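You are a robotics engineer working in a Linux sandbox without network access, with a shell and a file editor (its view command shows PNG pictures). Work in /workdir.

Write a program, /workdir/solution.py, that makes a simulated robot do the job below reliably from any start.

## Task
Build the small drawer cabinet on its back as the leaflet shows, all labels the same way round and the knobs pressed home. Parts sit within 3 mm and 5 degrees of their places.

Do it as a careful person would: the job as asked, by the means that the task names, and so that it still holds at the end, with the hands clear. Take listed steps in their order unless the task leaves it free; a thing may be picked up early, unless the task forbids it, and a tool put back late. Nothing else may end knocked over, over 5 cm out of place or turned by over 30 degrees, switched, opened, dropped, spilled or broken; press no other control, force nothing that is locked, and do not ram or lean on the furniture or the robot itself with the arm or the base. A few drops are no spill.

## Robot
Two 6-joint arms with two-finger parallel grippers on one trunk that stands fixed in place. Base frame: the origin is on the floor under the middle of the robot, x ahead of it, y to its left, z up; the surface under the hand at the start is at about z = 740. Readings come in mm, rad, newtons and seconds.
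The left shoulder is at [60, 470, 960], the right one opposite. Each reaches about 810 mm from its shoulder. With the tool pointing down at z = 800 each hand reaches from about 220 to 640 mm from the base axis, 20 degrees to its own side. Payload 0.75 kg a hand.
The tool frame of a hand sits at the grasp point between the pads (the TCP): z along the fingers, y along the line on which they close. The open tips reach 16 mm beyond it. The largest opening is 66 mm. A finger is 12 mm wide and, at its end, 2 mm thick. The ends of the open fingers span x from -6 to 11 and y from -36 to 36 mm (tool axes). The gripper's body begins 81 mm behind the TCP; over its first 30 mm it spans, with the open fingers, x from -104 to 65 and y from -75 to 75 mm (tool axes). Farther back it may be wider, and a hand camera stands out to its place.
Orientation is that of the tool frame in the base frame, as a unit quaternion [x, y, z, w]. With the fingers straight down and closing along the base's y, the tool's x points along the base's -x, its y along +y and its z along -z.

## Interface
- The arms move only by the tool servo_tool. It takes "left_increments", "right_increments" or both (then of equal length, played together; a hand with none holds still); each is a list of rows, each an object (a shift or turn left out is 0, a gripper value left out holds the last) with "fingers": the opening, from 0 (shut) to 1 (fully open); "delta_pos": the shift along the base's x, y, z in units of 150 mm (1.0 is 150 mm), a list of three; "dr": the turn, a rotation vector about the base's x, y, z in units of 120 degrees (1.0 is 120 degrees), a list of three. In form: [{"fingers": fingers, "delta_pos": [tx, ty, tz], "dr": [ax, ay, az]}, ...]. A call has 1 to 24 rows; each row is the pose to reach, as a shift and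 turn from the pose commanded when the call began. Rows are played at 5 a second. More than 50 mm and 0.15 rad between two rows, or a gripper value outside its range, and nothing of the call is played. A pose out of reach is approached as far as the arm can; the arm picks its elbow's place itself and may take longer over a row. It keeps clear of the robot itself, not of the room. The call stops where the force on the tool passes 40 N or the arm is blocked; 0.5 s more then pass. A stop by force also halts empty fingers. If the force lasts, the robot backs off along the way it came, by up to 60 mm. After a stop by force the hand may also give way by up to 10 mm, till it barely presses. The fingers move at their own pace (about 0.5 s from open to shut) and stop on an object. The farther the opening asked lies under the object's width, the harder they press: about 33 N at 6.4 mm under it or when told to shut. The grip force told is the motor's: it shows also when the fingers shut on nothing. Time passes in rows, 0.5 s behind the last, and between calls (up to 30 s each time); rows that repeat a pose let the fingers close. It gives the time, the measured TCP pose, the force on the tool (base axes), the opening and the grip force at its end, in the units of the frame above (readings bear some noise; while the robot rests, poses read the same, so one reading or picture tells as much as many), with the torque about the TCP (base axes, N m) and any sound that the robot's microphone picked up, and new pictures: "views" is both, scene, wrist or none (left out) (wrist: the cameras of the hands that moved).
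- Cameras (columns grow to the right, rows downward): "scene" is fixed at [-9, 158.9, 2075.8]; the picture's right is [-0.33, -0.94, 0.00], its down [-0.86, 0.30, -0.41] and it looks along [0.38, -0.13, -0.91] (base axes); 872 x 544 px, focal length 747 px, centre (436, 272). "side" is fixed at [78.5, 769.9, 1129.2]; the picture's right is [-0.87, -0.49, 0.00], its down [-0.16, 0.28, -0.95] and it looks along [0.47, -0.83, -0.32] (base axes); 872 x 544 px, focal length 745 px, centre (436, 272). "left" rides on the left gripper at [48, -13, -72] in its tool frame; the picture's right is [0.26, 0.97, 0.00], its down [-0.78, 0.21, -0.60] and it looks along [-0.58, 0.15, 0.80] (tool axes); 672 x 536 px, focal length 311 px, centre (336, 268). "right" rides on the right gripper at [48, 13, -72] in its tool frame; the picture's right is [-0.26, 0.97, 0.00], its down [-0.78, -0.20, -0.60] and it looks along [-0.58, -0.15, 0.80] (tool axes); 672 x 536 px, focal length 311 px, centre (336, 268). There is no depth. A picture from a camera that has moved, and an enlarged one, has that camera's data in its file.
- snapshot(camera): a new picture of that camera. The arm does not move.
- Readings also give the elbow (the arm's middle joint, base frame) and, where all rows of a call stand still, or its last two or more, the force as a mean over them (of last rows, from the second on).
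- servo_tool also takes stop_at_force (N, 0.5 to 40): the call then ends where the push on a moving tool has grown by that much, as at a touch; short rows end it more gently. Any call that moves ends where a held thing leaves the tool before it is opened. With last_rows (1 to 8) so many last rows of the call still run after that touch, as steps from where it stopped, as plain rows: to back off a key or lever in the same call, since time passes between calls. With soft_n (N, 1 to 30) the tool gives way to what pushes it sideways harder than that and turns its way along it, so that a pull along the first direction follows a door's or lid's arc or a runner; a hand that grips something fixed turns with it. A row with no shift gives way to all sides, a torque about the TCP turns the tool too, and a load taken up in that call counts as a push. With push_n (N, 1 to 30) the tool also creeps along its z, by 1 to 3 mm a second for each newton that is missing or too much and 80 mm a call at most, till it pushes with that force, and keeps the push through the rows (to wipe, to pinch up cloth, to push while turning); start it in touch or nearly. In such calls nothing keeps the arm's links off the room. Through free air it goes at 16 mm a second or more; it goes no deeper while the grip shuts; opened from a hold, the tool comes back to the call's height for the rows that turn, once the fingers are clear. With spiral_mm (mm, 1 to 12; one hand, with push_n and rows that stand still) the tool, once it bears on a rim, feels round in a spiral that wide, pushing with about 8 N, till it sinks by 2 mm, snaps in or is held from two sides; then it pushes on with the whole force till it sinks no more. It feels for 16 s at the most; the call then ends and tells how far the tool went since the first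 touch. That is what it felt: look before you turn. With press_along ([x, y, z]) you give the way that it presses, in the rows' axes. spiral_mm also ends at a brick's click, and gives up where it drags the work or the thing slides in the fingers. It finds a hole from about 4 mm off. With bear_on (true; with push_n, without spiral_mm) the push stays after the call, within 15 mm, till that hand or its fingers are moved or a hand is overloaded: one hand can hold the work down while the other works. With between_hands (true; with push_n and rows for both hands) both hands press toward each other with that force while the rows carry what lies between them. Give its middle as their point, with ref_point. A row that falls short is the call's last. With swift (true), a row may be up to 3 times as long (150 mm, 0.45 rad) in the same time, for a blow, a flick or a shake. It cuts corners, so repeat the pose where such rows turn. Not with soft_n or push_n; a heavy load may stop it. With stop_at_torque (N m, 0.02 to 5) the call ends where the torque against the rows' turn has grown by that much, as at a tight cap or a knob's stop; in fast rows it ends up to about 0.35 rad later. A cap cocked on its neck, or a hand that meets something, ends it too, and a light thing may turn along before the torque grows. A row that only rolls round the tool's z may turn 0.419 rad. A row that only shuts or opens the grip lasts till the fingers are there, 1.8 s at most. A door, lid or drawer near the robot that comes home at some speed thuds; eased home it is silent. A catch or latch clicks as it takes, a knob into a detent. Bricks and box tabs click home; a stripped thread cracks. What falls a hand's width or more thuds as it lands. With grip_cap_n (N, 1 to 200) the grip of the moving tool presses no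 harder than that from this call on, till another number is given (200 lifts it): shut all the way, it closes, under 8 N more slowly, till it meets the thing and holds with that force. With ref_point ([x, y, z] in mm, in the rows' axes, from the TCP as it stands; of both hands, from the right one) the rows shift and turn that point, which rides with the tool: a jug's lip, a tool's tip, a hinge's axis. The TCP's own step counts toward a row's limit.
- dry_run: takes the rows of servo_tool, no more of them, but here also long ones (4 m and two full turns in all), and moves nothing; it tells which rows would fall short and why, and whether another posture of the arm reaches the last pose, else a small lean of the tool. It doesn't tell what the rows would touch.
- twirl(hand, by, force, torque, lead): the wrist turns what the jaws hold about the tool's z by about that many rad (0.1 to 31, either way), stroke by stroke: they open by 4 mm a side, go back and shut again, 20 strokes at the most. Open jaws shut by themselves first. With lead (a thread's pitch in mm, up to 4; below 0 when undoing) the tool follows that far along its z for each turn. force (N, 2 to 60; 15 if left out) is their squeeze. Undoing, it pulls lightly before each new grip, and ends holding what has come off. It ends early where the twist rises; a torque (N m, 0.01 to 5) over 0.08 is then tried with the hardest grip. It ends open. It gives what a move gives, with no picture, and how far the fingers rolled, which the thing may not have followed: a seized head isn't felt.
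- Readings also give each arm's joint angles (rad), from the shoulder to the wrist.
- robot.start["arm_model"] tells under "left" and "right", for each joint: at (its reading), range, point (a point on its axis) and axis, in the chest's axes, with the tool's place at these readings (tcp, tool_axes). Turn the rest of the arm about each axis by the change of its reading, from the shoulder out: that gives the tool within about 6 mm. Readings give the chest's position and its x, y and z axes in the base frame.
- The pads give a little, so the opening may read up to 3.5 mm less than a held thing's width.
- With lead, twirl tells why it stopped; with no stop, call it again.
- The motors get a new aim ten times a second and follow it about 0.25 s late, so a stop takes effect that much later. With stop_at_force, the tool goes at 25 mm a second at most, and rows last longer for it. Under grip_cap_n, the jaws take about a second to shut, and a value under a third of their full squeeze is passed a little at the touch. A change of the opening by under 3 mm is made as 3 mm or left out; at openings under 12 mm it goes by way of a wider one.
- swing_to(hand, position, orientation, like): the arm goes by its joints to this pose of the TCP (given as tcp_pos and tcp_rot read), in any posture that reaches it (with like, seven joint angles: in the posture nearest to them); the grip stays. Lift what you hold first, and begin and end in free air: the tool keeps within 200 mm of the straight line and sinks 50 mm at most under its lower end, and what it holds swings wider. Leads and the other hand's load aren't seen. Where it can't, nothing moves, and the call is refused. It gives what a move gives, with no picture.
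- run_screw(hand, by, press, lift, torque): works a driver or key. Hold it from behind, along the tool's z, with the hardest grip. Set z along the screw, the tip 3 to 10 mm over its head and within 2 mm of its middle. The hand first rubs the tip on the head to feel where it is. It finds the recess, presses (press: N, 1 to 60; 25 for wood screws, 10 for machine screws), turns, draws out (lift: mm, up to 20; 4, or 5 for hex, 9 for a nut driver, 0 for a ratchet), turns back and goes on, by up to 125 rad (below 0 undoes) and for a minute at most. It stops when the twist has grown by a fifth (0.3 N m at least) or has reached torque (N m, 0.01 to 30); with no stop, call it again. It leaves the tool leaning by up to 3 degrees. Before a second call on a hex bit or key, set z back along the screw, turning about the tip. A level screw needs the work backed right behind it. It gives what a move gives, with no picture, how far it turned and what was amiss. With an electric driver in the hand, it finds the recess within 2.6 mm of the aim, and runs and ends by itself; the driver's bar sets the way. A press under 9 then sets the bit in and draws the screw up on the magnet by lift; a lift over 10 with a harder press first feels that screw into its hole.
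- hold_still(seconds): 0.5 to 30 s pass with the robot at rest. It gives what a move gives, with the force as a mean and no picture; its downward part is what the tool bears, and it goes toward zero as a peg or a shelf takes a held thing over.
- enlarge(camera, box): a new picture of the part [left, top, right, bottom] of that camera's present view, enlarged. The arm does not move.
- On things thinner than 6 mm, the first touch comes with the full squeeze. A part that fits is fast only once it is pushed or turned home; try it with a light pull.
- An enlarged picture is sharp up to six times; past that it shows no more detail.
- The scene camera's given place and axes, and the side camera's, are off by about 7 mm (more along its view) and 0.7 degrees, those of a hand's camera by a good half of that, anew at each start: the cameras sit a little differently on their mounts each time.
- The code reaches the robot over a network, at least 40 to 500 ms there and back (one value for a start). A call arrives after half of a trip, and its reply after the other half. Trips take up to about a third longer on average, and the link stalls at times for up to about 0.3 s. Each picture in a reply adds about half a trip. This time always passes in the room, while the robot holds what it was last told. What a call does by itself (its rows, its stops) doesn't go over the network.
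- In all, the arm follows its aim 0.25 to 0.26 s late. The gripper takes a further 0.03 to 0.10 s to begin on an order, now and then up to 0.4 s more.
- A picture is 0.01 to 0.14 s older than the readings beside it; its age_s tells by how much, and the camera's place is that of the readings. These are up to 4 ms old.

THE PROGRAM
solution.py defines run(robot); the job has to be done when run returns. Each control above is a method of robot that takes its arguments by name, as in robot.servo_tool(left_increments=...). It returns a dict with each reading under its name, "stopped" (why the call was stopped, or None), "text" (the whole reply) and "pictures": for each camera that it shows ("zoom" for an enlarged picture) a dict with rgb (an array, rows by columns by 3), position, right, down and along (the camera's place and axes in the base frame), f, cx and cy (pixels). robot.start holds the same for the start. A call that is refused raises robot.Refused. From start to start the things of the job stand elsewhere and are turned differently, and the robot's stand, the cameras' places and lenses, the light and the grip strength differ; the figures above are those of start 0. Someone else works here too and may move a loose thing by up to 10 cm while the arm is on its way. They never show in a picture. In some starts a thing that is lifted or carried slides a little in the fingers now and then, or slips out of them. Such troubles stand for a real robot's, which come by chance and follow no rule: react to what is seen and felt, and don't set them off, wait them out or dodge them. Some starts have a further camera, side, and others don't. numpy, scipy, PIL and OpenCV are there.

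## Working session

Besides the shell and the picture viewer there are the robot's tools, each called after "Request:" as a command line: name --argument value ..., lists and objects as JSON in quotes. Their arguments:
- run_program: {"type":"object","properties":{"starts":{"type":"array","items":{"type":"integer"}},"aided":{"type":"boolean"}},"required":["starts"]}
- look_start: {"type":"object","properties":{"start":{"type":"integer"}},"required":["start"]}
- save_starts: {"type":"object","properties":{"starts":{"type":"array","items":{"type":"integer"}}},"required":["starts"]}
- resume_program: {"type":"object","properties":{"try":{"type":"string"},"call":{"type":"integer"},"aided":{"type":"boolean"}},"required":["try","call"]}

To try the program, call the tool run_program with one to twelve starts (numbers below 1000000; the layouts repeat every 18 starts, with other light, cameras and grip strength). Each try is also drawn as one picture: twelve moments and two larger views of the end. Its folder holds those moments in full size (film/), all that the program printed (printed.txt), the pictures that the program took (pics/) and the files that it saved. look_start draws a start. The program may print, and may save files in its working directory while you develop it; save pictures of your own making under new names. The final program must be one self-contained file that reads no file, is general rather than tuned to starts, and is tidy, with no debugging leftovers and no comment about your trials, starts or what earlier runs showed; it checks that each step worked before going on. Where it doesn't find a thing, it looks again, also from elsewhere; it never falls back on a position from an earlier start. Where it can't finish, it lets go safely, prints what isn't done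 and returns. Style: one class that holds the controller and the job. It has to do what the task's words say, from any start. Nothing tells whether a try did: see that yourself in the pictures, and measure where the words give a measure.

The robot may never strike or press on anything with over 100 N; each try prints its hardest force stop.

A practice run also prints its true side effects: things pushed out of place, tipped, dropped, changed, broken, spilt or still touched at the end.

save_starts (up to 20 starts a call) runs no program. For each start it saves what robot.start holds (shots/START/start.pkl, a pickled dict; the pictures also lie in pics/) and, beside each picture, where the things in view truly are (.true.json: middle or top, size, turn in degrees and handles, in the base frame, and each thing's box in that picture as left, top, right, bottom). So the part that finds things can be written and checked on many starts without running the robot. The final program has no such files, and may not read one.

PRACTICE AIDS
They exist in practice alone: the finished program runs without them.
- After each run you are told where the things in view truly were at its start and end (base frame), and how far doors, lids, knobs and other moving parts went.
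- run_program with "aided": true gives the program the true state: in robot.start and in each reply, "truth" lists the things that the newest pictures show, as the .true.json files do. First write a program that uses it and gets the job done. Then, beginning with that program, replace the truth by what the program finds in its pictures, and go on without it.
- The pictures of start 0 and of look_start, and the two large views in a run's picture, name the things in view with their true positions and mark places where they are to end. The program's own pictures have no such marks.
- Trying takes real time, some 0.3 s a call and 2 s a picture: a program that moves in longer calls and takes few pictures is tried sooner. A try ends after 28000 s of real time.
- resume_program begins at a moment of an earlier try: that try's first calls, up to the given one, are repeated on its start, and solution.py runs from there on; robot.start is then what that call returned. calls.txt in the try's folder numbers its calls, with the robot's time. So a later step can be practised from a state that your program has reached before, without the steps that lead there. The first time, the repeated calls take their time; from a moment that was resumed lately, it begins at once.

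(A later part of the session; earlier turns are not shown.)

```bash
cd /workdir && cat devkit.py; cat x/full.py; cat t/ed.py; cat t/lg.py
```

```text
# ============================================================================ DEV ONLY
import pickle, time, os, traceback, glob
np.set_printoptions(precision=2, suppress=True, linewidth=200)
LOGFILE = None
def note(*a):
    if LOGFILE:
        with open(LOGFILE, 'a') as f: print(*a, file=f)
    else: print(*a, flush=True)
class Spy:
    def __init__(s, robot, n=0):
        s.r, s.start, s.Refused, s.n, s.log, s.truth, s.clock = robot, robot.start, robot.Refused, n, [], {}, 0
        s.note(robot.start)
    def note(s, r):
        s.clock = r.get('clock', s.clock)
        if r.get('truth'): s.truth = r['truth']
    def __getattr__(s, name):
        def call(**kw):
            try: r = getattr(s.r, name)(**kw)
            except s.Refused as e: note(f'[{s.n}] REFUSED', name, str(e)[:200]); s.log.append(dict(n=s.n, name=name, refused=str(e), pics={})); raise
            s.n += 1; s.note(r)
            s.log.append(dict(n=s.n, name=name, r={k: v for k, v in r.items() if k not in ('pictures', 'arm_model')},
                              pics={c: {k: v for k, v in p.items() if k != 'rgb'} for c, p in r.get('pictures', {}).items()}))
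            if r.get('stopped'): note(f'[{s.n}] STOPPED', r['stopped'])
            for line in r['text'].split('\n'):
                if line.strip() and line.split(':')[0] not in r and 'picture' not in line and 'truth' not in line and not r.get('stopped'): note(f'[{s.n}] text:', line[:200])
            return r
        return call
def strip(v):
    d = dict(vars(v)); d.pop('smooth', None); d['rgb'] = cv2.imencode('.png', d['rgb'])[1]; d['local'] = d['local'] if d['parent'] is None else d['parent'].local @ d['local']; d['parent'] = None; return d
def unstrip(d):
    v = Record(**d); v.rgb = cv2.imdecode(d['rgb'], 1); v.smooth = cv2.GaussianBlur(v.rgb.astype(np.float32), (0, 0), 0.7); return v
def montage(name, ims, nc=2, sc=1.0):
    ims = [cv2.resize(i, None, fx=sc, fy=sc, interpolation=cv2.INTER_AREA) if sc != 1 else i for i in ims]
    h = max(i.shape[0] for i in ims); w = max(i.shape[1] for i in ims); W = np.zeros((h * ((len(ims) + nc - 1) // nc), w * nc, 3), np.uint8)
    for k, i in enumerate(ims): W[(k // nc) * h:(k // nc) * h + i.shape[0], (k % nc) * w:(k % nc) * w + i.shape[1]] = i
    cv2.imwrite(name, W[..., ::-1])
SHAPES = {k: v for k, v in list(globals().items()) if isinstance(v, Record) and hasattr(v, 'hull')}
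class Pk(pickle.Pickler):
    def persistent_id(s, o):
        for k, v in SHAPES.items():
            if o is v: return ('shape', k)
        for k, v in enumerate(PLACES):
            if o is v: return ('place', k)
    def reducer_override(s, o):
        return NotImplemented
class Upk(pickle.Unpickler):
    def persistent_load(s, p): return (SHAPES if p[0] == 'shape' else PLACES)[p[1]]
class Dev(CabinetBuilder):
    def say(s, *a): note(f'[{s.robot.n} t={s.robot.clock:.0f}]', *a)
    def play(s, arm, path, *a, **k):
        q0=arm.q; r=CabinetBuilder.play(s, arm, path, *a, **k)
        if s.robot.log: s.robot.log[-1]['m']=dict(arm=arm.name,sent=arm.sent,read=arm.q-arm.offsets,q0=q0-arm.offsets,slack=arm.slack,aim=arm.aim-arm.offsets,held=bool(arm.held))
        return r
    def checkpoint(s, name, **extra):
        d = {k: v for k, v in vars(s).items() if k != 'robot'}; d['_n'] = s.robot.n; d['_x'] = extra; d['_truth'] = s.robot.truth
        with open(f'ck_{name}.pkl', 'wb') as f: Pk(f).dump(d)
    @classmethod
    def restore(cls, path, robot=None):
        s = cls.__new__(cls); s.__dict__.update(Upk(open(path, 'rb')).load())
        s.robot = Spy(robot, s._n) if robot else Record(n=0, clock=0)
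        if not (abs(s.room - WALL).max((1, 2)) < 1).any(): s.room = np.concatenate([s.room, WALL])
        for t in s.things: t.moves = getattr(t, "moves", 0)
        return s
    def draw(s, view, things=None, scale=1, screens=False):
        im = cv2.resize(view.rgb, None, fx=scale, fy=scale, interpolation=cv2.INTER_CUBIC)
        things = s.things if things is None else things
        solid = np.concatenate([s.world(t, view) @ t.shape.solid for t in list(s.things) + list(things)] + [view.screens])
        for t in things:
            e = s.edge_samples(view, t, solid, 3)
            if e:
                ok = (abs(e.place[:, 3]) < 1.3) & (e.weight[:, 3] > 0)
                for p, o in zip(s.project(view.lens, s.world(view), e.points), ok):
                    cv2.circle(im, tuple(int(((c + .5) * scale - .5) * 16) for c in p), 14, (255, 0, 255) if o else (0, 255, 255), -1, cv2.LINE_AA, 4)
        if screens:
            for box in apply(inv(s.world(view)) @ view.screens, CUBE):
                if box[:, 2].min() > 3:
                    p = box @ view.lens.T; cv2.polylines(im, [cv2.convexHull((p[:, :2] / p[:, 2:] * scale).astype(np.int32))], True, (255, 128, 0), 1)
        return im
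D6 = np.array([1, 1, 1, 57.3, 57.3, 57.3])
def six(A, B): return (untwist(inv(A) @ B) * D6).round(1)
class Full(Dev):
    """The job with a log line for each step and a checkpoint before each."""
    HOOK = None
    def ck(s, name):
        if not s.HOOK: s.checkpoint(f'{s.robot.n:04d}'); s.say('CK', name)
    def calibrate(s):
        if not s.sightings: Dev.calibrate(s); s.say('calibrated', len(s.sightings), [a.tips_sighting is not None for a in s.arms], at(s.board.local).round(), heading(s.board.local[:3, 0]).round()); s.ck('cal')
    def survey(s):
        if not s.tray: Dev.survey(s); s.tell()
    def survey_loose(s): Dev.survey_loose(s); s.tell()
    def tell(s): s.say('loose:', *[f"{t.name[:3]}({t.local[0,3]:.0f},{t.local[1,3]:.0f},{t.local[2,2]:.1f})" for t in s.loose('drawer', 'knob')])
    def place_board(s):
        if s.done: return True
        s.ck('board'); r = Dev.place_board(s); s.say('board', r, at(s.board.local).round(), heading(s.board.local[:3, 0]).round(), 'site', at(s.site).round(), heading(s.site[:3, 0]).round()); return r
    def mount_one(s, places):
        if not all(any(p is q for q in s.done) for p in places) and not any(a.held for a in s.arms): s.ck(f'{len(s.done)} done')
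        return Dev.mount_one(s, places)
    def take(s, g):
        T = s.world(g.thing); s.say('take', g.thing.name, g.arm.name, f'merit {g.merit:.1f} lean {np.degrees(np.arccos(np.clip(-(T @ g.pose)[2, 2], -1, 1))):.0f}', at(T).round(), 'for', at(g.place.ways[g.way].home).round() if hasattr(g, 'place') else '-')
        try: Dev.take(s, g)
        finally: s.say('  taken: open', g.arm.opening, 'moved', six(T, s.world(g.thing)))
    def refit(s, view, t):
        T = t.local; r = Dev.refit(s, view, t); s.say('  refit', t.shape.kind, r, round(t.match, 2), six(T, t.local)); return r
    def set_down(s, arm, T): s.say('set down', at(T).round(), T[:3, 2]); Dev.set_down(s, arm, T)
    def watch(s, arm, *a):
        b, t = s.board.local, arm.held.local; r = Dev.watch(s, arm, *a)
        s.say('  watch: board', six(b, s.board.local), 'held', six(t, arm.held.local), round(arm.held.match, 2), arm.held.shown); return r
    def lead_in(s, arm, place, way, board):
        r = Dev.lead_in(s, arm, place, way, board); s.say('  lead_in', r, six(board @ way.home, s.world(arm.held))); return r
    def latch_in(s, arm, way, board):
        r = Dev.latch_in(s, arm, way, board); s.say('  latch_in', r, six(board @ way.home, s.world(arm.held))); return r
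    def misplacement(s, views, t):
        r = Dev.misplacement(s, views, t); s.say('  misplaced', round(r, 1), round(t.match, 2), t.shown, six(t.home, t.local)); return r
    def press_home(s, arm, point):
        r = Dev.press_home(s, arm, point); s.say('  press', s.snapped); return r
    def recover(s): s.ck('RECOVER'); Dev.recover(s)
PLACES = CARCASS + CELLS + HOLES
class Replay:
    """Plays the replies of an earlier try back."""
    class Refused(Exception): pass
    def __init__(s, folder, n):
        log = pickle.load(open(folder + '/log.pkl', 'rb')); files = sorted(glob.glob(folder + '/pics/*.png'), key=lambda f: int(os.path.basename(f).split('_')[0]))
        for e in log[::-1]:
            for c in list(e['pics'])[::-1]: e['pics'][c]['file'] = files.pop()
        s.log, s.start = [e for e in log if e['n'] > n or e['n'] == n and 'refused' in e], {}
    def __getattr__(s, name):
        def call(**kw):
            if not s.log: raise EOFError
            e = s.log.pop(0); assert e['name'] == name, (e['n'], e['name'], name)
            if 'refused' in e: raise s.Refused(e['refused'])
            return dict(e['r'], pictures={c: dict(p, rgb=cv2.imread(p['file'])[..., ::-1].copy()) for c, p in e['pics'].items()})
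        return call
def replay(folder, n, cls=None):
    d = (cls or Full).restore(f'{folder}/ck_{n:04d}.pkl', Replay(folder, n)); d.HOOK = True; return d
def run(robot):
    global LOGFILE
    LOGFILE = 'log.txt'
    d = Full.restore(RESUME, robot) if RESUME else Full(Spy(robot))
    try: experiment(d)
    except Exception: traceback.print_exc(limit=-3); d.say('FAILED'); d.checkpoint('fail')
    print('done', len(d.done), 'of 17; calls', d.robot.n, 'cpu', round(time.process_time()))
    pickle.dump(d.robot.log, open('log.pkl', 'wb'))
RESUME = None
def experiment(d):
    d.build()
def sub(p,*pairs):
    p='/workdir/'+p; s=open(p).read()
    for a,b in zip(pairs[::2],pairs[1::2]):
        assert a in s,(p,a); s=s.replace(a,b)
    open(p,'w').write(s)
def cut(p,start,end,new):
    p='/workdir/'+p; s=open(p).read(); i=s.index(start); j=s.index(end,i) if end else len(s)
    open(p,'w').write(s[:i]+new+s[j:])
import sys,pickle,numpy as np
np.set_printoptions(precision=1,suppress=True,linewidth=200)
run,a,b=sys.argv[1],int(sys.argv[2]),int(sys.argv[3]); last={}
for e in pickle.load(open(f'/workdir/runs/{run}/log.pkl','rb')):
    r=e.get('r',{}); ch=[]
    for k,t in enumerate(r.get('truth') or []):
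        c=np.array(t['centre']); L=last.setdefault(t['name'],[])
        if not any(np.linalg.norm(c-o)<2 for o in L): L.append(c); ch.append(f"{t['name'][:9]}{c.round()}/{t.get('turn',t.get('turn_deg',''))}")
    if a<=e['n']<=b:
        m=e.get('m'); s=''
        if m: n=m['arm']; s=f"{n[0]} {np.array(r[n+'_tcp_pos'])} F{np.array(r[n+'_contact_force']).round()} o{r[n+'_opening']} lag{((m['sent']-m['read'])*1000).round()}"
        print(e['n'],e['name'][:5],round(r.get('clock',0)),s,*ch)
```

```bash
cd /workdir && cat t/b1.py t/b3.py; echo ----; cat t/sim.py; cat t/simall.sh; ls t x
```

```text
import sys; sys.path.insert(0,'/workdir')
from lib import *
for f in 'runs/046_start5/ck_0091.pkl','runs/046_start9/ck_0084.pkl':
    d=Dev.restore(f); print(f,at(d.board.local).round(),heading(d.board.local[:3,0]).round(),'site',at(d.site).round(),heading(d.site[:3,0]).round(),'edge',d.table_edge)
    print([(t.name,at(t.local).round()[:2]) for t in d.loose('rack','tray','leaflet')], d.unexplored[:,:3,3])
    way=d.drag_way(d.site)
    for arm in d.arms:
        e,r=d.access(arm,d.board,BOARD_GRIPS); G=BOARD_GRIPS
        starts=d.board.local@G.poses; ease=d.ease(arm,d.angles(arm,starts))
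        print(arm.name,(e>0).sum(),'reach',(ease>0).sum(),'room max',r.max().round(1))
        hand=d.hand_boxes(G.opening)
        for t in d.things:
            if t is d.board: continue
            g=gap(d.arm_boxes(arm,d.angles(arm,starts),G.opening),t.local@t.shape.hull)
            n=len(g)//2
            if (g<2).any(): print('   ',t.name,at(t.local).round()[:2],(g[:n]<2).sum(),(g[n:]<2).sum(),'of',n)
import sys; sys.path.insert(0,'/workdir')
from lib import *
d=Dev.restore(sorted(glob.glob('runs/046_start7/ck_061*.pkl'))[0])
place=CELLS[1]; t=d.named('green drawer'); arm=d.right; G=place.grips
a,room=d.access(arm,t,G)
ways=d.board.local@np.array([w.poses for w in place.ways])
for w in range(2):
  for g in range(len(G.poses)):
    tools=ways[w]@G.poses[g]; tools=np.concatenate([tools,tools[-1:]@shift(z=-RETREAT)]); qs=d.angles(arm,tools); e=d.ease(arm,qs)
    if e.min()>0.25 and a[g]>0:
        B=d.arm_boxes(arm,qs,G.opening)
        hits=[(o.name,gap(B,d.world(o)@o.shape.hull).round(1).min(),gap(B,d.world(o)@o.shape.hull).argmin()) for o in d.things if o is not t]
        print(w,g,e.min().round(2),a[g].round(2),G.cost[g].round(2),[(n,float(x),int(k)) for n,x,k in hits if x<4],gap(B,d.room).min().round(),gap(B,d.unexplored).min().round())
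print([(o.name,six(o.home,o.local)) for o in d.cabinet() if hasattr(o,'home') and o.shape.kind=='drawer'])
----
import sys; sys.path.insert(0,'/workdir')
from tr import *
class Sim(Dev):
    def play(s,arm,path,fingers=None,**k):
        arm.q=arm.aim=path[-1]; arm.sent=s.order(arm,arm.q); arm.tool.local=s.tool_at(arm,arm.q); arm.in_step=True
        if fingers is not None: arm.fingers=fingers
        arm.opening=arm.fingers if arm.fingers>0 else arm.grip.width
    def resync(s,arm): arm.in_step=True
    def shoot(s,*a): return Record(local=np.eye(4),parent=None)
    def refit(s,*a): return True
    def fit(s,*a,**k): pass
    def find_cabinet(s,*a): pass
    def fit_held(s,*a): pass
    def misplacement(s,v,t): t.local=t.home; return 0
    def locate_board(s): s.board.local=flat(*at(s.board.local)[:2],TABLE,heading(s.board.local[:3,0]))
    def survey_loose(s): pass
    def push(s,arm,p,f,T): s.glide(arm,T)
    def loaded(s,arm,poses,*a): return poses
    def views_of(s,arm,points,count,**o):
        v,c=Dev.views_of(s,arm,points,count,**o)
        if len(v)<2: print(f'<{len(v)} views>',end=' ')
        return v,c
    def take(s,g):
        lean=np.degrees(np.arccos(np.clip(-(s.world(g.thing)@g.pose)[2,2],-1,1)))
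        print(f"{g.thing.name[:6].strip()}{'' if hasattr(g,'place') else '*'}:{g.arm.name[0]}{g.merit:.1f}/{lean:.0f}",end=' '); Dev.take(s,g)
    def set_down(s,arm,T): print(f'->({T[0,3]:.0f},{T[1,3]:.0f})',end=' '); Dev.set_down(s,arm,T)
for n in (map(int,sys.argv[1:]) if len(sys.argv)>1 else STARTS):
    d=Sim.__new__(Sim); d.__dict__.update(Upk(open(f'/workdir/t/site{n}.pkl','rb')).load()); d.robot=Record(n=0,clock=0); t0=time.time()
    d.room=np.concatenate([d.room,WALL]); d.site=d.choose_site()
    for a in d.arms: a.grip=None
    for t in d.things: t.moves=0
    print(n,at(d.site)[:2].round(),round(heading(d.site[:3,0])),f'{time.time()-t0:.0f}s',end=' ')
    d.calibrate=d.survey=lambda:None
    d.build(); print(f'{time.time()-t0:.0f}s',flush=True)
import resource; print('MB',resource.getrusage(resource.RUSAGE_SELF).ru_maxrss//1024)
cd /workdir; ./mk.sh x/full.py
timeout 550 python t/sim.py 0 1 2 4 6 8 > t/simA.txt 2>&1 & timeout 550 python t/sim.py 10 12 13 14 15 17 > t/simB.txt 2>&1; wait; cat t/simA.txt t/simB.txt | uniq | sed 's/side:.*uprigh[^ ]*/.../'
t:
all1.py
b1.py
b2.py
b3.py
ck_yel.pkl
dg10.py
dg2.py
dg3.py
diag.py
dr0.py
dr1.py
dr2.py
dr3.py
dr4.py
dr5.py
ed.py
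ed30.py
ed31.py
fix6.py
fr.py
fr2.py
fr3.py
k10.py
k11.py
k12.py
k2.py
k3.py
k4.py
k5.py
k6.py
k8.py
k9.py
kn0.py
kn1.py
kviews.pkl
lag.py
leaf.py
lg.py
lk.py
log.py
o1.txt
ortho.py
plan1.py
r1.py
r2.py
r3.py
r4.py
r5.py
r6.py
rack.py
reach.py
sim.py
simA.txt
simB.txt
simall.sh
site0.pkl
site1.pkl
site10.pkl
site12.pkl
site13.pkl
site14.pkl
site15.pkl
site17.pkl
site2.pkl
site4.pkl
site6.pkl
site8.pkl
st.py
stiff.py
things0.pkl
things1.pkl
things10.pkl
things12.pkl
things13.pkl
things14.pkl
things15.pkl
things17.pkl
things2.pkl
things4.pkl
things6.pkl
things8.pkl
tips.pkl
tips.py
tips2.py
tips3.py
tips4.py
tipsv.pkl
v8.pkl
w1.py
yv.pkl

x:
cal.py
e1.py
e10.py
e11.py
e12.py
e13.py
e14.py
e15.py
e16.py
e17.py
e18.py
e19.py
e2.py
e3.py
e4.py
e5.py
e6.py
e7.py
e8.py
e9.py
fr.py
full.py
survey.py
```

```bash
cd /workdir && cat runs/046_start32/log.txt | cut -c1-170; du -sh runs; df -h . | tail -1
```

```text
[52 t=164] calibrated 16 [True, True] [515. -62. 740.] 84.0
[52 t=164] CK cal
[80 t=227] loose: blu(555,-271,1.0) red(654,-361,-0.0) gre(426,-349,1.0) yel(422,-264,1.0) wid(470,-436,1.0) kno(338,-453,1.0) kno(335,-403,1.0) kno(333,-353,1.0) kno(331
[80 t=227] CK board
[80 t=227] take board right merit 1.4 lean 0 [515. -62. 740.] for -
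[83 t=267]   refit board True 1.0 [-0.3 -0.4 -0.2 -0.   0.  -0. ]
[88 t=275]   taken: open 10.5 moved [-1.3  0.2 -0.2  0.1  0.2  0. ]
[98 t=301] board False [335. -10. 740.] -112.0 site [334. -10. 740.] -110.0
[98 t=301] CK board
[98 t=301] board True [335. -10. 740.] -112.0 site [334. -10. 740.] -110.0
[98 t=301] CK 0 done
[98 t=301] take side left merit 1.8 lean 10 [490. 156. 747.] for [96.  0.  4.]
[101 t=310]   refit side True 0.85 [0.2 0.  0.4 0.  0.1 0. ]
[104 t=316]   taken: open 8.4 moved [ 0.  -0.6  0.1 -0.   0.2  0.1]
[115 t=338]   watch: board [-0.1 -0.  -0.  -0.   0.   0. ] held [-4.   0.4 -1.8  0.1  2.9 -0.1] 0.81 1239
[123 t=360]   lead_in True [-1.9 -2.5  0.7 -0.1 -0.1 -0.2]
[127 t=367]   misplaced 1.3 0.92 305 [ 0.8 -0.2  0.9  0.1 -0.1  0. ]
[127 t=367] CK 1 done
[127 t=367] take side left merit 2.3 lean 0 [491. 300. 747.] for [-96.   0.   4.]
[130 t=377]   refit side True 0.98 [ 0.1  0.2  0.2  0.   0.  -0. ]
[133 t=384]   taken: open 8.1 moved [-0.2 -0.5 -0.  -0.1  0.1 -0.4]
[145 t=414]   watch: board [ 2.2 -0.  -0.2 -0.   0.  -0. ] held [-4.  -0.7 -0.  -0.2 -0.   0.2] 0.91 1742
[153 t=440]   lead_in False [ 0.6  7.1  6.7  0.6  0.6 -0.1]
[164 t=460]   watch: board [ 1.4  0.   0.2  0.  -0.   0.9] held [-2.5 -0.5  0.5 -0.4 -0.3 -0.5] 0.9 1671
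[172 t=487]   lead_in True [-0.1  1.2 -0.9 -0.2  0.3 -0.2]
[176 t=493]   misplaced 0.8 0.99 152 [ 0.1  0.1 -0.4  0.   0.1 -0.1]
[176 t=493] CK 2 done
[176 t=493] take plain panel left merit 1.8 lean 30 [490. 120. 747.] for [ 0. 81. 12.]
[178 t=497]   refit plain panel True 1.0 [-0.   0.2 -0.   0.  -0.  -0. ]
[181 t=503]   taken: open 5.1 moved [ 0.2 -0.4  0.4 -0.2  0.1  0.1]
[193 t=532]   watch: board [ 2.1 -5.  -0.5 -0.1  0.   0.5] held [-0.5  0.9  0.6  0.2  0.2  0. ] 0.81 828
[202 t=571]   latch_in False [-0.4  2.2  8.  -0.1 -0.9  0.9]
[214 t=594]   watch: board [-2.4 -0.2  0.2  0.  -0.  -0.5] held [ 0.7 -0.2  0.3 -0.2 -0.6  0. ] 0.9 754
[224 t=634]   latch_in False [ 0.7  4.3  9.7  0.5 -0.9  0.9]
[237 t=662]   watch: board [-0.9 -0.3  0.1  0.   0.   0.2] held [ 0.1 -0.3 -0.1  0.2 -0.1  0.2] 0.76 725
[246 t=701]   latch_in True [ 1.1  0.4  0.4  0.  -0.4  0.1]
[250 t=708]   misplaced 1.5 0.97 144 [-0.3 -0.  -1.1  0.2  0.2  0. ]
[250 t=708] CK 3 done
[250 t=708] take plain panel left merit 2.3 lean 0 [492. 336. 747.] for [  0. -81.  12.]
[252 t=712]   refit plain panel True 0.98 [ 0.2  0.2  0.1 -0.1 -0.  -0. ]
[255 t=718]   taken: open 5.1 moved [ 0.8 -0.6 -0.9 -0.1 -0.2 -0.1]
[267 t=741]   watch: board [-0.8  0.1  0.7 -0.  -0.  -0.1] held [-2.8  1.3  0.4 -0.5 -0.7  0.2] 0.74 821
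[277 t=781]   latch_in True [-0.6  0.9  0.3  0.5 -0.2 -0.1]
[281 t=787]   misplaced 0.4 0.98 130 [-0.  -0.  -0.3 -0.1 -0.  -0.1]
[281 t=787] CK 4 done
[281 t=787] take plain panel left merit 2.1 lean 5 [492. 225. 747.] for [  0. -27.  12.]
[284 t=795]   refit plain panel True 0.85 [-11.2   0.2  -0.6   0.1   0.   -0. ]
[288 t=802]   taken: open 5.1 moved [-11.4   2.   -1.3   0.4   0.    0.3]
[300 t=828]   watch: board [ 1.   0.1 -0.3  0.  -0.   0. ] held [ 9.4 -0.6  1.9 -0.2 -0.1  0. ] 0.9 801
[311 t=868]   latch_in True [-0.9  0.3  1.1 -0.1 -0.1 -0.4]
[315 t=874]   misplaced 1.6 0.95 139 [ 0.1  0.  -1.4 -0.1 -0.1 -0.2]
[315 t=874] CK 5 done
[315 t=874] take slotted panel left merit 2.2 lean 10 [491. 192. 747.] for [ 0. 27. 12.]
[318 t=884]   refit slotted panel True 0.95 [ 0.3  0.2  0.6 -0.   0.1 -0. ]
[321 t=891]   taken: open 5.1 moved [ 0.   0.6  0.1 -0.1  0.2 -0.2]
[333 t=914]   watch: board [ 0.1  0.4 -0.2 -0.  -0.  -0.1] held [-0.2  0.8  0.4 -0.1 -0.2  0. ] 0.93 956
[343 t=955]   latch_in True [ 0.6  0.   0.2  0.1 -0.2 -0.1]
[347 t=961]   misplaced 1.5 0.92 184 [ 0.8  0.3  0.2  0.  -0.7 -0.1]
[347 t=961] CK 6 done
[347 t=961] take upright left merit 2.2 lean 5 [491. 264. 748.] for [ 0. 27. 12.]
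[350 t=971]   refit upright True 0.9 [-0.2  0.3 -0.3  0.2  0.  -0. ]
[354 t=979]   taken: open 4.8 moved [-0.4  0.  -0.9  0.4 -0.1  0.1]
[364 t=997]   watch: board [-0.6  0.3 -0.3 -0.   0.  -0.1] held [ 0.8  0.2  0.7  0.3  0.1 -0.3] 0.9 678
[380 t=1036]   lead_in True [-0.2 -0.7 -0.  -0.1 -0.  -0.2]
[384 t=1042]   misplaced 0.6 0.96 114 [-0.3 -0.1 -0.1  0.   0.4 -0.1]
[384 t=1042] CK 7 done
[384 t=1042] take blue drawer right merit 1.9 lean 1 [ 555. -271.  752.] for [47.  0. 12.]
[386 t=1046]   refit drawer True 1.0 [ 0.4 -0.6 -0.4  0.  -0.   0.2]
[389 t=1052]   taken: open 46.5 moved [ 0.3  0.7 -2.1  0.4 -0.   0.2]
[396 t=1072]   watch: board [ 0.3 -0.2  0.7  0.  -0.1  0.3] held [-0.5  0.4 -4.   0.2 -0.  -0.2] 0.91 205
[405 t=1099]   lead_in True [-1.6 -1.7 12.7 -0.2  0.1 -0.2]
[409 t=1105]   misplaced 4.4 0.95 162 [ 1.2 -0.3  3.9  0.  -0.5 -0.1]
[415 t=1112]   misplaced 1.6 0.89 594 [-0.9 -0.5 -0.  -0.  -0.4 -0.1]
[415 t=1112] CK 8 done
[415 t=1112] take yellow drawer right merit 1.9 lean 0 [ 422. -264.  752.] for [47. 54. 12.]
[417 t=1116]   refit drawer True 1.0 [ 0.5 -0.  -0.6 -0.  -0.2  0. ]
[420 t=1123]   taken: open 46.5 moved [ 0.1  0.4 -0.9  0.  -0.1 -0.1]
[424 t=1132]   watch: board [-0.4 -0.4 -0.6  0.1  0.1 -0.2] held [-0.1 -0.1 -0.2 -0.2  0.1  0.1] 0.98 202
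[434 t=1160]   lead_in True [-1.1 -1.7 13.8 -0.3 -0.1 -0.1]
[438 t=1166]   misplaced 1.8 0.97 155 [-0.5  0.3  1.5  0.  -0.1  0.1]
[438 t=1166] CK 9 done
[438 t=1166] take green drawer right merit 1.1 lean 5 [ 426. -349.  752.] for [-47.   0.  12.]
[440 t=1171]   refit drawer True 1.0 [-0.4  0.3 -1.2  0.3  0.  -0.1]
[443 t=1178]   taken: open 46.5 moved [-0.6  1.8 -1.3  0.4  0.1 -0.1]
[448 t=1190]   watch: board [ 0.1 -0.3 -0.5  0.1 -0.   0.1] held [-0.2 -0.8  0.8 -0.6  0.1  0.1] 0.99 202
[458 t=1219]   lead_in True [-1.  -1.1 14.5 -0.3  0.2 -0.2]
[462 t=1226]   misplaced 1.3 0.91 153 [-0.4  0.7 -0.3 -0.1 -0.2 -0.1]
[462 t=1226] CK 10 done
[462 t=1226] take wide drawer right merit 4.8 lean 1 [ 470. -436.  751.] for -
[464 t=1235]   refit drawer True 0.99 [-0.4  0.  -0.4  0.   0.   0. ]
[468 t=1242]   taken: open 46.5 moved [ 0.3  0.3 -0.7  0.1 -0.2  0. ]
[470 t=1245] set down [ 409. -300.  752.] [0. 0. 1.]
[475 t=1260] CK 10 done
[475 t=1260] take wide drawer right merit 1.9 lean 0 [ 409. -300.  752.] for [  0. -54.  12.]
[478 t=1268]   refit drawer True 1.0 [-1.2  0.9 -0.5 -0.1  0.1 -0.1]
[481 t=1274]   taken: open 46.8 moved [-1.   1.5 -0.9  0.1  0.1 -0.3]
[485 t=1284]   watch: board [ 0.  -0.2  0.3  0.1  0.1 -0.3] held [-0.2 -0.3 -4.4 -0.2  0.1  0. ] 0.97 144
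[495 t=1313]   lead_in True [-2.  -1.4 12.4 -0.4  0.5 -0.1]
[499 t=1320]   misplaced 3.0 0.97 159 [ 0.9  0.2  2.5  0.  -0.3  0. ]
[505 t=1328]   misplaced 1.1 0.95 875 [-0.   0.2  0.8  0.1  0.1 -0. ]
[505 t=1328] CK 11 done
[505 t=1328] take red drawer right merit 4.1 lean 20 [ 654. -361.  763.] for -
[508 t=1343]   refit drawer True 0.94 [-0.6 -0.8  0.9 -0.   0.1 -0.1]
[511 t=1349]   taken: open 3.0 moved [ 0.2 -0.7  1.3 -0.1  0.  -0.1]
[513 t=1352] set down [ 427. -292.  776.] [ 0.5  -0.87  0.  ]
[519 t=1372] CK 11 done
[519 t=1372] take red drawer right merit 4.7 lean 20 [ 427. -292.  776.] for -
[522 t=1385]   refit drawer True 0.95 [-0.6 -1.3  0.1 -0.   0.3 -0.3]
[525 t=1391]   taken: open 3.0 moved [-0.4 -1.6 -0.2  0.1  0.1 -0.5]
[527 t=1393] set down [ 429. -300.  752.] [0. 0. 1.]
[533 t=1412] CK 11 done
[533 t=1412] take red drawer right merit 1.7 lean 15 [ 429. -300.  752.] for [-47.  54.  12.]
[536 t=1419]   refit drawer True 1.0 [-0.2  1.6 -0.8 -0.1  0.  -0. ]
[539 t=1425]   taken: open 46.2 moved [-1.6  2.9 -0.7  0.1  0.2 -0.4]
[543 t=1434]   watch: board [ 1.  -0.4  0.5 -0.1  0.  -0.1] held [-0.1 -0.2 -0.  -0.2 -0.1  0.3] 0.95 197
[552 t=1464]   lead_in True [-0.6 -0.7 13.1 -0.2  0.2 -0. ]
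[556 t=1470]   misplaced 1.5 0.99 123 [-1.6  0.5 -0.2 -0.1  1.3 -0. ]
[556 t=1470] CK 12 done
[556 t=1470] take knob right merit 2.1 lean 0 [ 329. -254.  746.] for [  0. -54.  94.]
[558 t=1476]   refit knob True 0.84 [-0.5  0.8  0.   0.   0.   0. ]
[563 t=1485]   taken: open 16.5 moved [-0.7  0.5 -0.2 -0.3 -0.1  0.1]
[575 t=1509]   watch: board [-0.3 -0.1  0.3 -0.1 -0.1  0.1] held [-0.2 -0.3  1.1 -0.8  0.9 -0. ] 0.87 242
[584 t=1531]   lead_in True [ 1.   0.8  1.1  0.2 -0.5  0.1]
[595 t=1558]   press True
[595 t=1558] CK 13 done
[595 t=1558] take knob right merit 2.0 lean 15 [ 331. -303.  746.] for [-47.   0.  94.]
[597 t=1562]   refit knob True 0.88 [-1.  -0.9  0.   0.   0.   0. ]
[602 t=1571]   taken: open 16.5 moved [-1.4 -0.9 -0.3  0.   0.  -0. ]
[614 t=1594]   watch: board [-0.4 -0.2 -0.5 -0.1  0.1  0.2] held [ 0.2  0.   2.2 -0.4 -1.2 -0. ] 0.74 226
[626 t=1628]   lead_in True [-1.1 -2.1  1.1 -0.2 -0.  -0.1]
[636 t=1650]   press True
[636 t=1650] CK 14 done
[636 t=1650] take knob right merit 2.1 lean 0 [ 333. -353.  746.] for [47.  0. 94.]
[638 t=1655]   refit knob True 0.82 [-1.3 -0.6  0.   0.   0.   0. ]
[642 t=1663]   taken: open 16.5 moved [-1.5 -0.8 -0.1 -0.1 -0.1  0.1]
[654 t=1686]   watch: board [-0.1 -0.9  0.3 -0.1  0.2  0. ] held [-0.4 -0.6  1.4 -0.7  0.3  0. ] 0.86 182
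[663 t=1709]   lead_in True [-0.5  1.3  1.8  0.   0.4 -0. ]
[673 t=1730]   press True
[673 t=1730] CK 15 done
[673 t=1730] take knob right merit 1.9 lean 15 [ 335. -403.  746.] for [-47.  54.  94.]
[675 t=1734]   refit knob True 0.75 [-2.1 -0.7  0.   0.   0.   0. ]
[680 t=1743]   taken: open 16.5 moved [-2.  -1.  -0.2  0.   0.1  0.3]
[694 t=1776]   watch: board [-0.1  1.  -1.3 -0.   0.  -0.1] held [ 0.8  0.9 -0.4  0.1  0.4 -0. ] 0.56 229
[702 t=1798]   lead_in True [-0.3  0.6  1.4  0.2  0.3 -0.4]
[714 t=1822]   press True
[714 t=1822] CK 16 done
[714 t=1822] take knob right merit 1.8 lean 15 [ 338. -453.  746.] for [47. 54. 94.]
[716 t=1827]   refit knob True 0.87 [-2.6 -1.2  0.   0.   0.   0. ]
[721 t=1836]   taken: open 16.2 moved [-3.1 -1.2 -0.1 -0.1  0.1 -0.1]
[733 t=1860]   watch: board [ 0.1  0.1  1.1 -0.1  0.1  0. ] held [-0.   0.1 -0.1  0.3  0.8  0. ] 0.84 194
[742 t=1885]   lead_in True [ 0.6 -0.7  0.8 -0.3 -0.5 -0.6]
[750 t=1902]   press True
4.5G	runs
/dev/vda        252G  6.3G   75G   8% /
```

```bash
cd /workdir && ls runs/046_start32 | head -50 | tr '\n' ' '; ls runs/046_start32/film; python t/b1.py
```

```text
calls.txt ck_0052.pkl ck_0080.pkl ck_0098.pkl ck_0127.pkl ck_0176.pkl ck_0250.pkl ck_0281.pkl ck_0315.pkl ck_0347.pkl ck_0384.pkl ck_0415.pkl ck_0438.pkl ck_0462.pkl ck_0475.pkl ck_0505.pkl ck_0519.pkl ck_0533.pkl ck_0556.pkl ck_0595.pkl ck_0636.pkl ck_0673.pkl ck_0714.pkl film film.png log.pkl log.txt pics printed.txt solution.py 00_0s.png
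01_62s.png
02_105s.png
03_189s.png
04_296s.png
05_469s.png
06_655s.png
07_950s.png
08_1112s.png
09_1369s.png
10_1601s.png
11_1906s.png
runs/046_start5/ck_0091.pkl [425. -12. 740.] -89.0 site [310.  14. 740.] -90.0 edge 204.0
[('rack', array([438., 271.])), ('leaflet', array([627.,  73.])), ('tray', array([ 415., -294.]))] [[784.13 550.   802.5 ]]
left 1 reach 126 room max 2.7
    rack [438. 271.] 3 0 of 150
    plain panel [430. 164.] 149 0 of 150
    side [433. 200.] 4 0 of 150
right 0 reach 132 room max 0.0
    plain panel [430. 164.] 7 0 of 150
    blue drawer [ 500. -209.] 0 71 of 150
    yellow drawer [ 378. -209.] 0 96 of 150
runs/046_start9/ck_0084.pkl [515.  -2. 740.] -88.0 site [370.  14. 740.] -100.0 edge 252.0
[('rack', array([491., 280.])), ('leaflet', array([713., -21.])), ('tray', array([ 464., -291.]))] [[810.51 550.   802.5 ]]
left 0 reach 83 room max 0.0
    rack [491. 280.] 27 0 of 150
    plain panel [507. 174.] 150 0 of 150
    side [502. 209.] 26 0 of 150
    yellow drawer [ 401. -167.] 0 2 of 150
right 2 reach 79 room max 4.8
    tray [ 464. -291.] 0 10 of 150
    blue drawer [ 548. -206.] 0 115 of 150
    yellow drawer [ 401. -167.] 0 38 of 150
```

View /workdir/runs/046_start32/film.png

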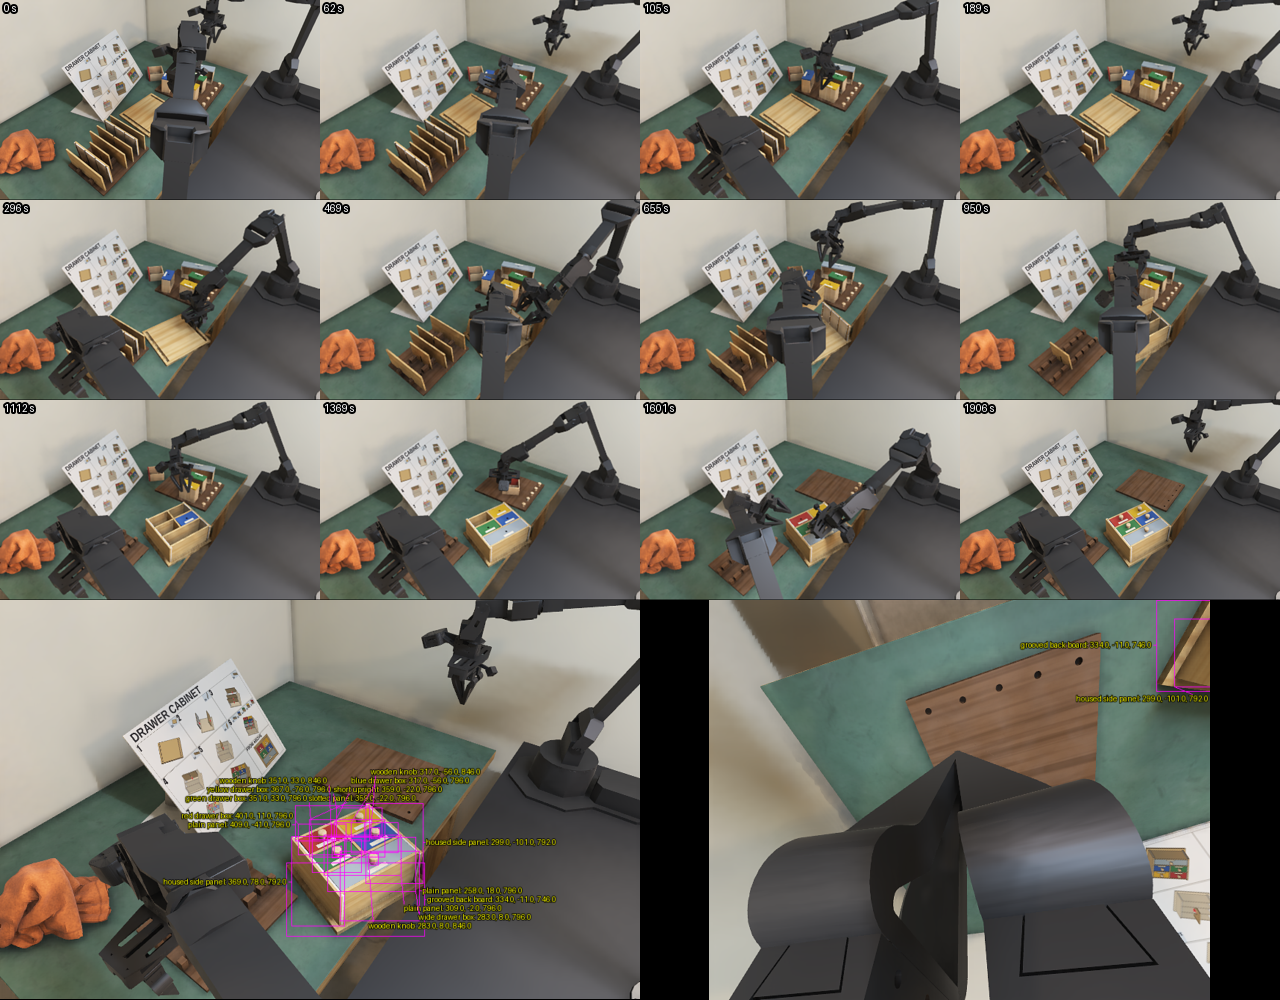

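```bash
cd /workdir && cat t/st.py; python t/st.py 'runs/04[1-6]_*' 2>&1 | cut -c1-260; ls runs | tr '\n' ' '
```

```text
import re,glob,sys,numpy as np
for f in sorted(glob.glob('/workdir/runs/'+(sys.argv[1] if len(sys.argv)>1 else '0[34]*')+'/log.txt')):
    out=[]; name=None; n=0; first=False
    for l in open(f):
        m=re.search(r'\] take (.*?) (left|right)',l)
        if m: name=m.group(1); n+=1; first=True
        m=re.search(r'held \[(.*?)\] ([\d.]+)',l)
        if m and first:
            v=np.array(m.group(1).split(),float); first=False
            if np.linalg.norm(v[:3])>4 or abs(v[3:]).max()>4: out.append(f'{name}{v} {m.group(2)}')
        if 'left the tool' in l: out.append(f'DROP {name} {l.split()[0]}')
        if 'refit' in l and 'False' in l and first: out.append(f'moved? {name}')
    if n>2: print(f.split('/')[-2],n,*out,sep=' | ')
002_start13 004_start0 005_start0 006_start11 007_start11 008_start3 009_start0 010_start0 011_start0 012_start0 013_start0 014_start0 015_start0 015_start1 015_start10 015_start12 015_start13 015_start14 015_start15 015_start17 015_start2 015_start4 015_start6 015_start8 016_start3 017_start3 018_start3 019_start11 019_start3 019_start7 020_start3 021_start3 022_start3 023_start3 024_start3 025_start3 026_start3 027_start3 028_start3 029_start3 030_start3 031_start3 032_start3 033_start3 034_start3 035_start3 036_start3 037_start3 038_start3 039_start0 039_start1 039_start10 039_start12 039_start13 039_start14 039_start15 039_start17 039_start2 039_start4 039_start6 039_start8 040_start0 040_start10 040_start12 040_start14 040_start8 041_start14 042_start14 043_start14 044_start14 045_start14 046_start11 046_start16 046_start32 046_start5 046_start7 046_start9 
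```

```bash
cd /workdir && python t/st.py '04*' 2>&1 | cut -c1-420; grep -h "STOPPED" runs/04*/log.txt | cut -c1-200
```

```text
040_start10 | 11 | moved? blue drawer
040_start12 | 14 | DROP wide drawer [447]
040_start14 | 17
041_start14 | 5
042_start14 | 5
044_start14 | 3
045_start14 | 3 | DROP knob [822]
046_start11 | 10 | side[-3.3 -0.6 -2.6  1.1  2.4 -0.9] 0.75 | plain panel[  0.3   0.8 -17.4   0.5  -0.2   0.1] 0.91 | DROP plain panel [230] | moved? plain panel | moved? plain panel | moved? plain panel | moved? plain panel
046_start32 | 21 | side[-4.   0.4 -1.8  0.1  2.9 -0.1] 0.81 | side[-4.  -0.7 -0.  -0.2 -0.   0.2] 0.91 | plain panel[ 9.4 -0.6  1.9 -0.2 -0.1  0. ] 0.9 | blue drawer[-0.5  0.4 -4.   0.2 -0.  -0.2] 0.91 | wide drawer[-0.2 -0.3 -4.4 -0.2  0.1  0. ] 0.97
046_start7 | 35 | side[ -8.3   0.1 -18.3   0.3   4.1   1. ] 0.76 | moved? green drawer | moved? green drawer | DROP green drawer [637] | moved? green drawer | moved? green drawer
[93] STOPPED stopped in row 7 (right hand): the force on the tool passed its limit at 40 N (the readings are from after the stop); the commanded pose is now the measured one
[447] STOPPED stopped in row 6 (right hand): the held thing left the tool; the commanded pose is now the measured one
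[601] STOPPED stopped in row 3 (right hand): the force on the tool passed its limit at 40 N (the readings are from after the stop); the commanded pose is now the measured one
[592] STOPPED stopped in row 2 (right hand): it sank and bears again, or is held from two sides; the commanded pose is now the measured one
[650] STOPPED stopped in row 2 (right hand): it sank and bears again, or is held from two sides; the commanded pose is now the measured one
[656] STOPPED stopped in row 2 (right hand): it sank and bears again, or is held from two sides; the commanded pose is now the measured one
[711] STOPPED stopped in row 2 (right hand): it sank and bears again, or is held from two sides; the commanded pose is now the measured one
[727] STOPPED stopped in row 3 (right hand): the force on the tool passed its limit at 45 N (the readings are from after the stop); the commanded pose is now the measured one
[822] STOPPED stopped in row 16 (right hand): the held thing left the tool; the commanded pose is now the measured one
[230] STOPPED stopped in row 6 (left hand): the held thing left the tool; the commanded pose is now the measured one
[637] STOPPED stopped in row 7 (right hand): the held thing left the tool; the commanded pose is now the measured one
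[990] STOPPED stopped in row 4 (right hand): the force on the tool passed its limit at 40 N (the readings are from after the stop); the commanded pose is now the measured one
```

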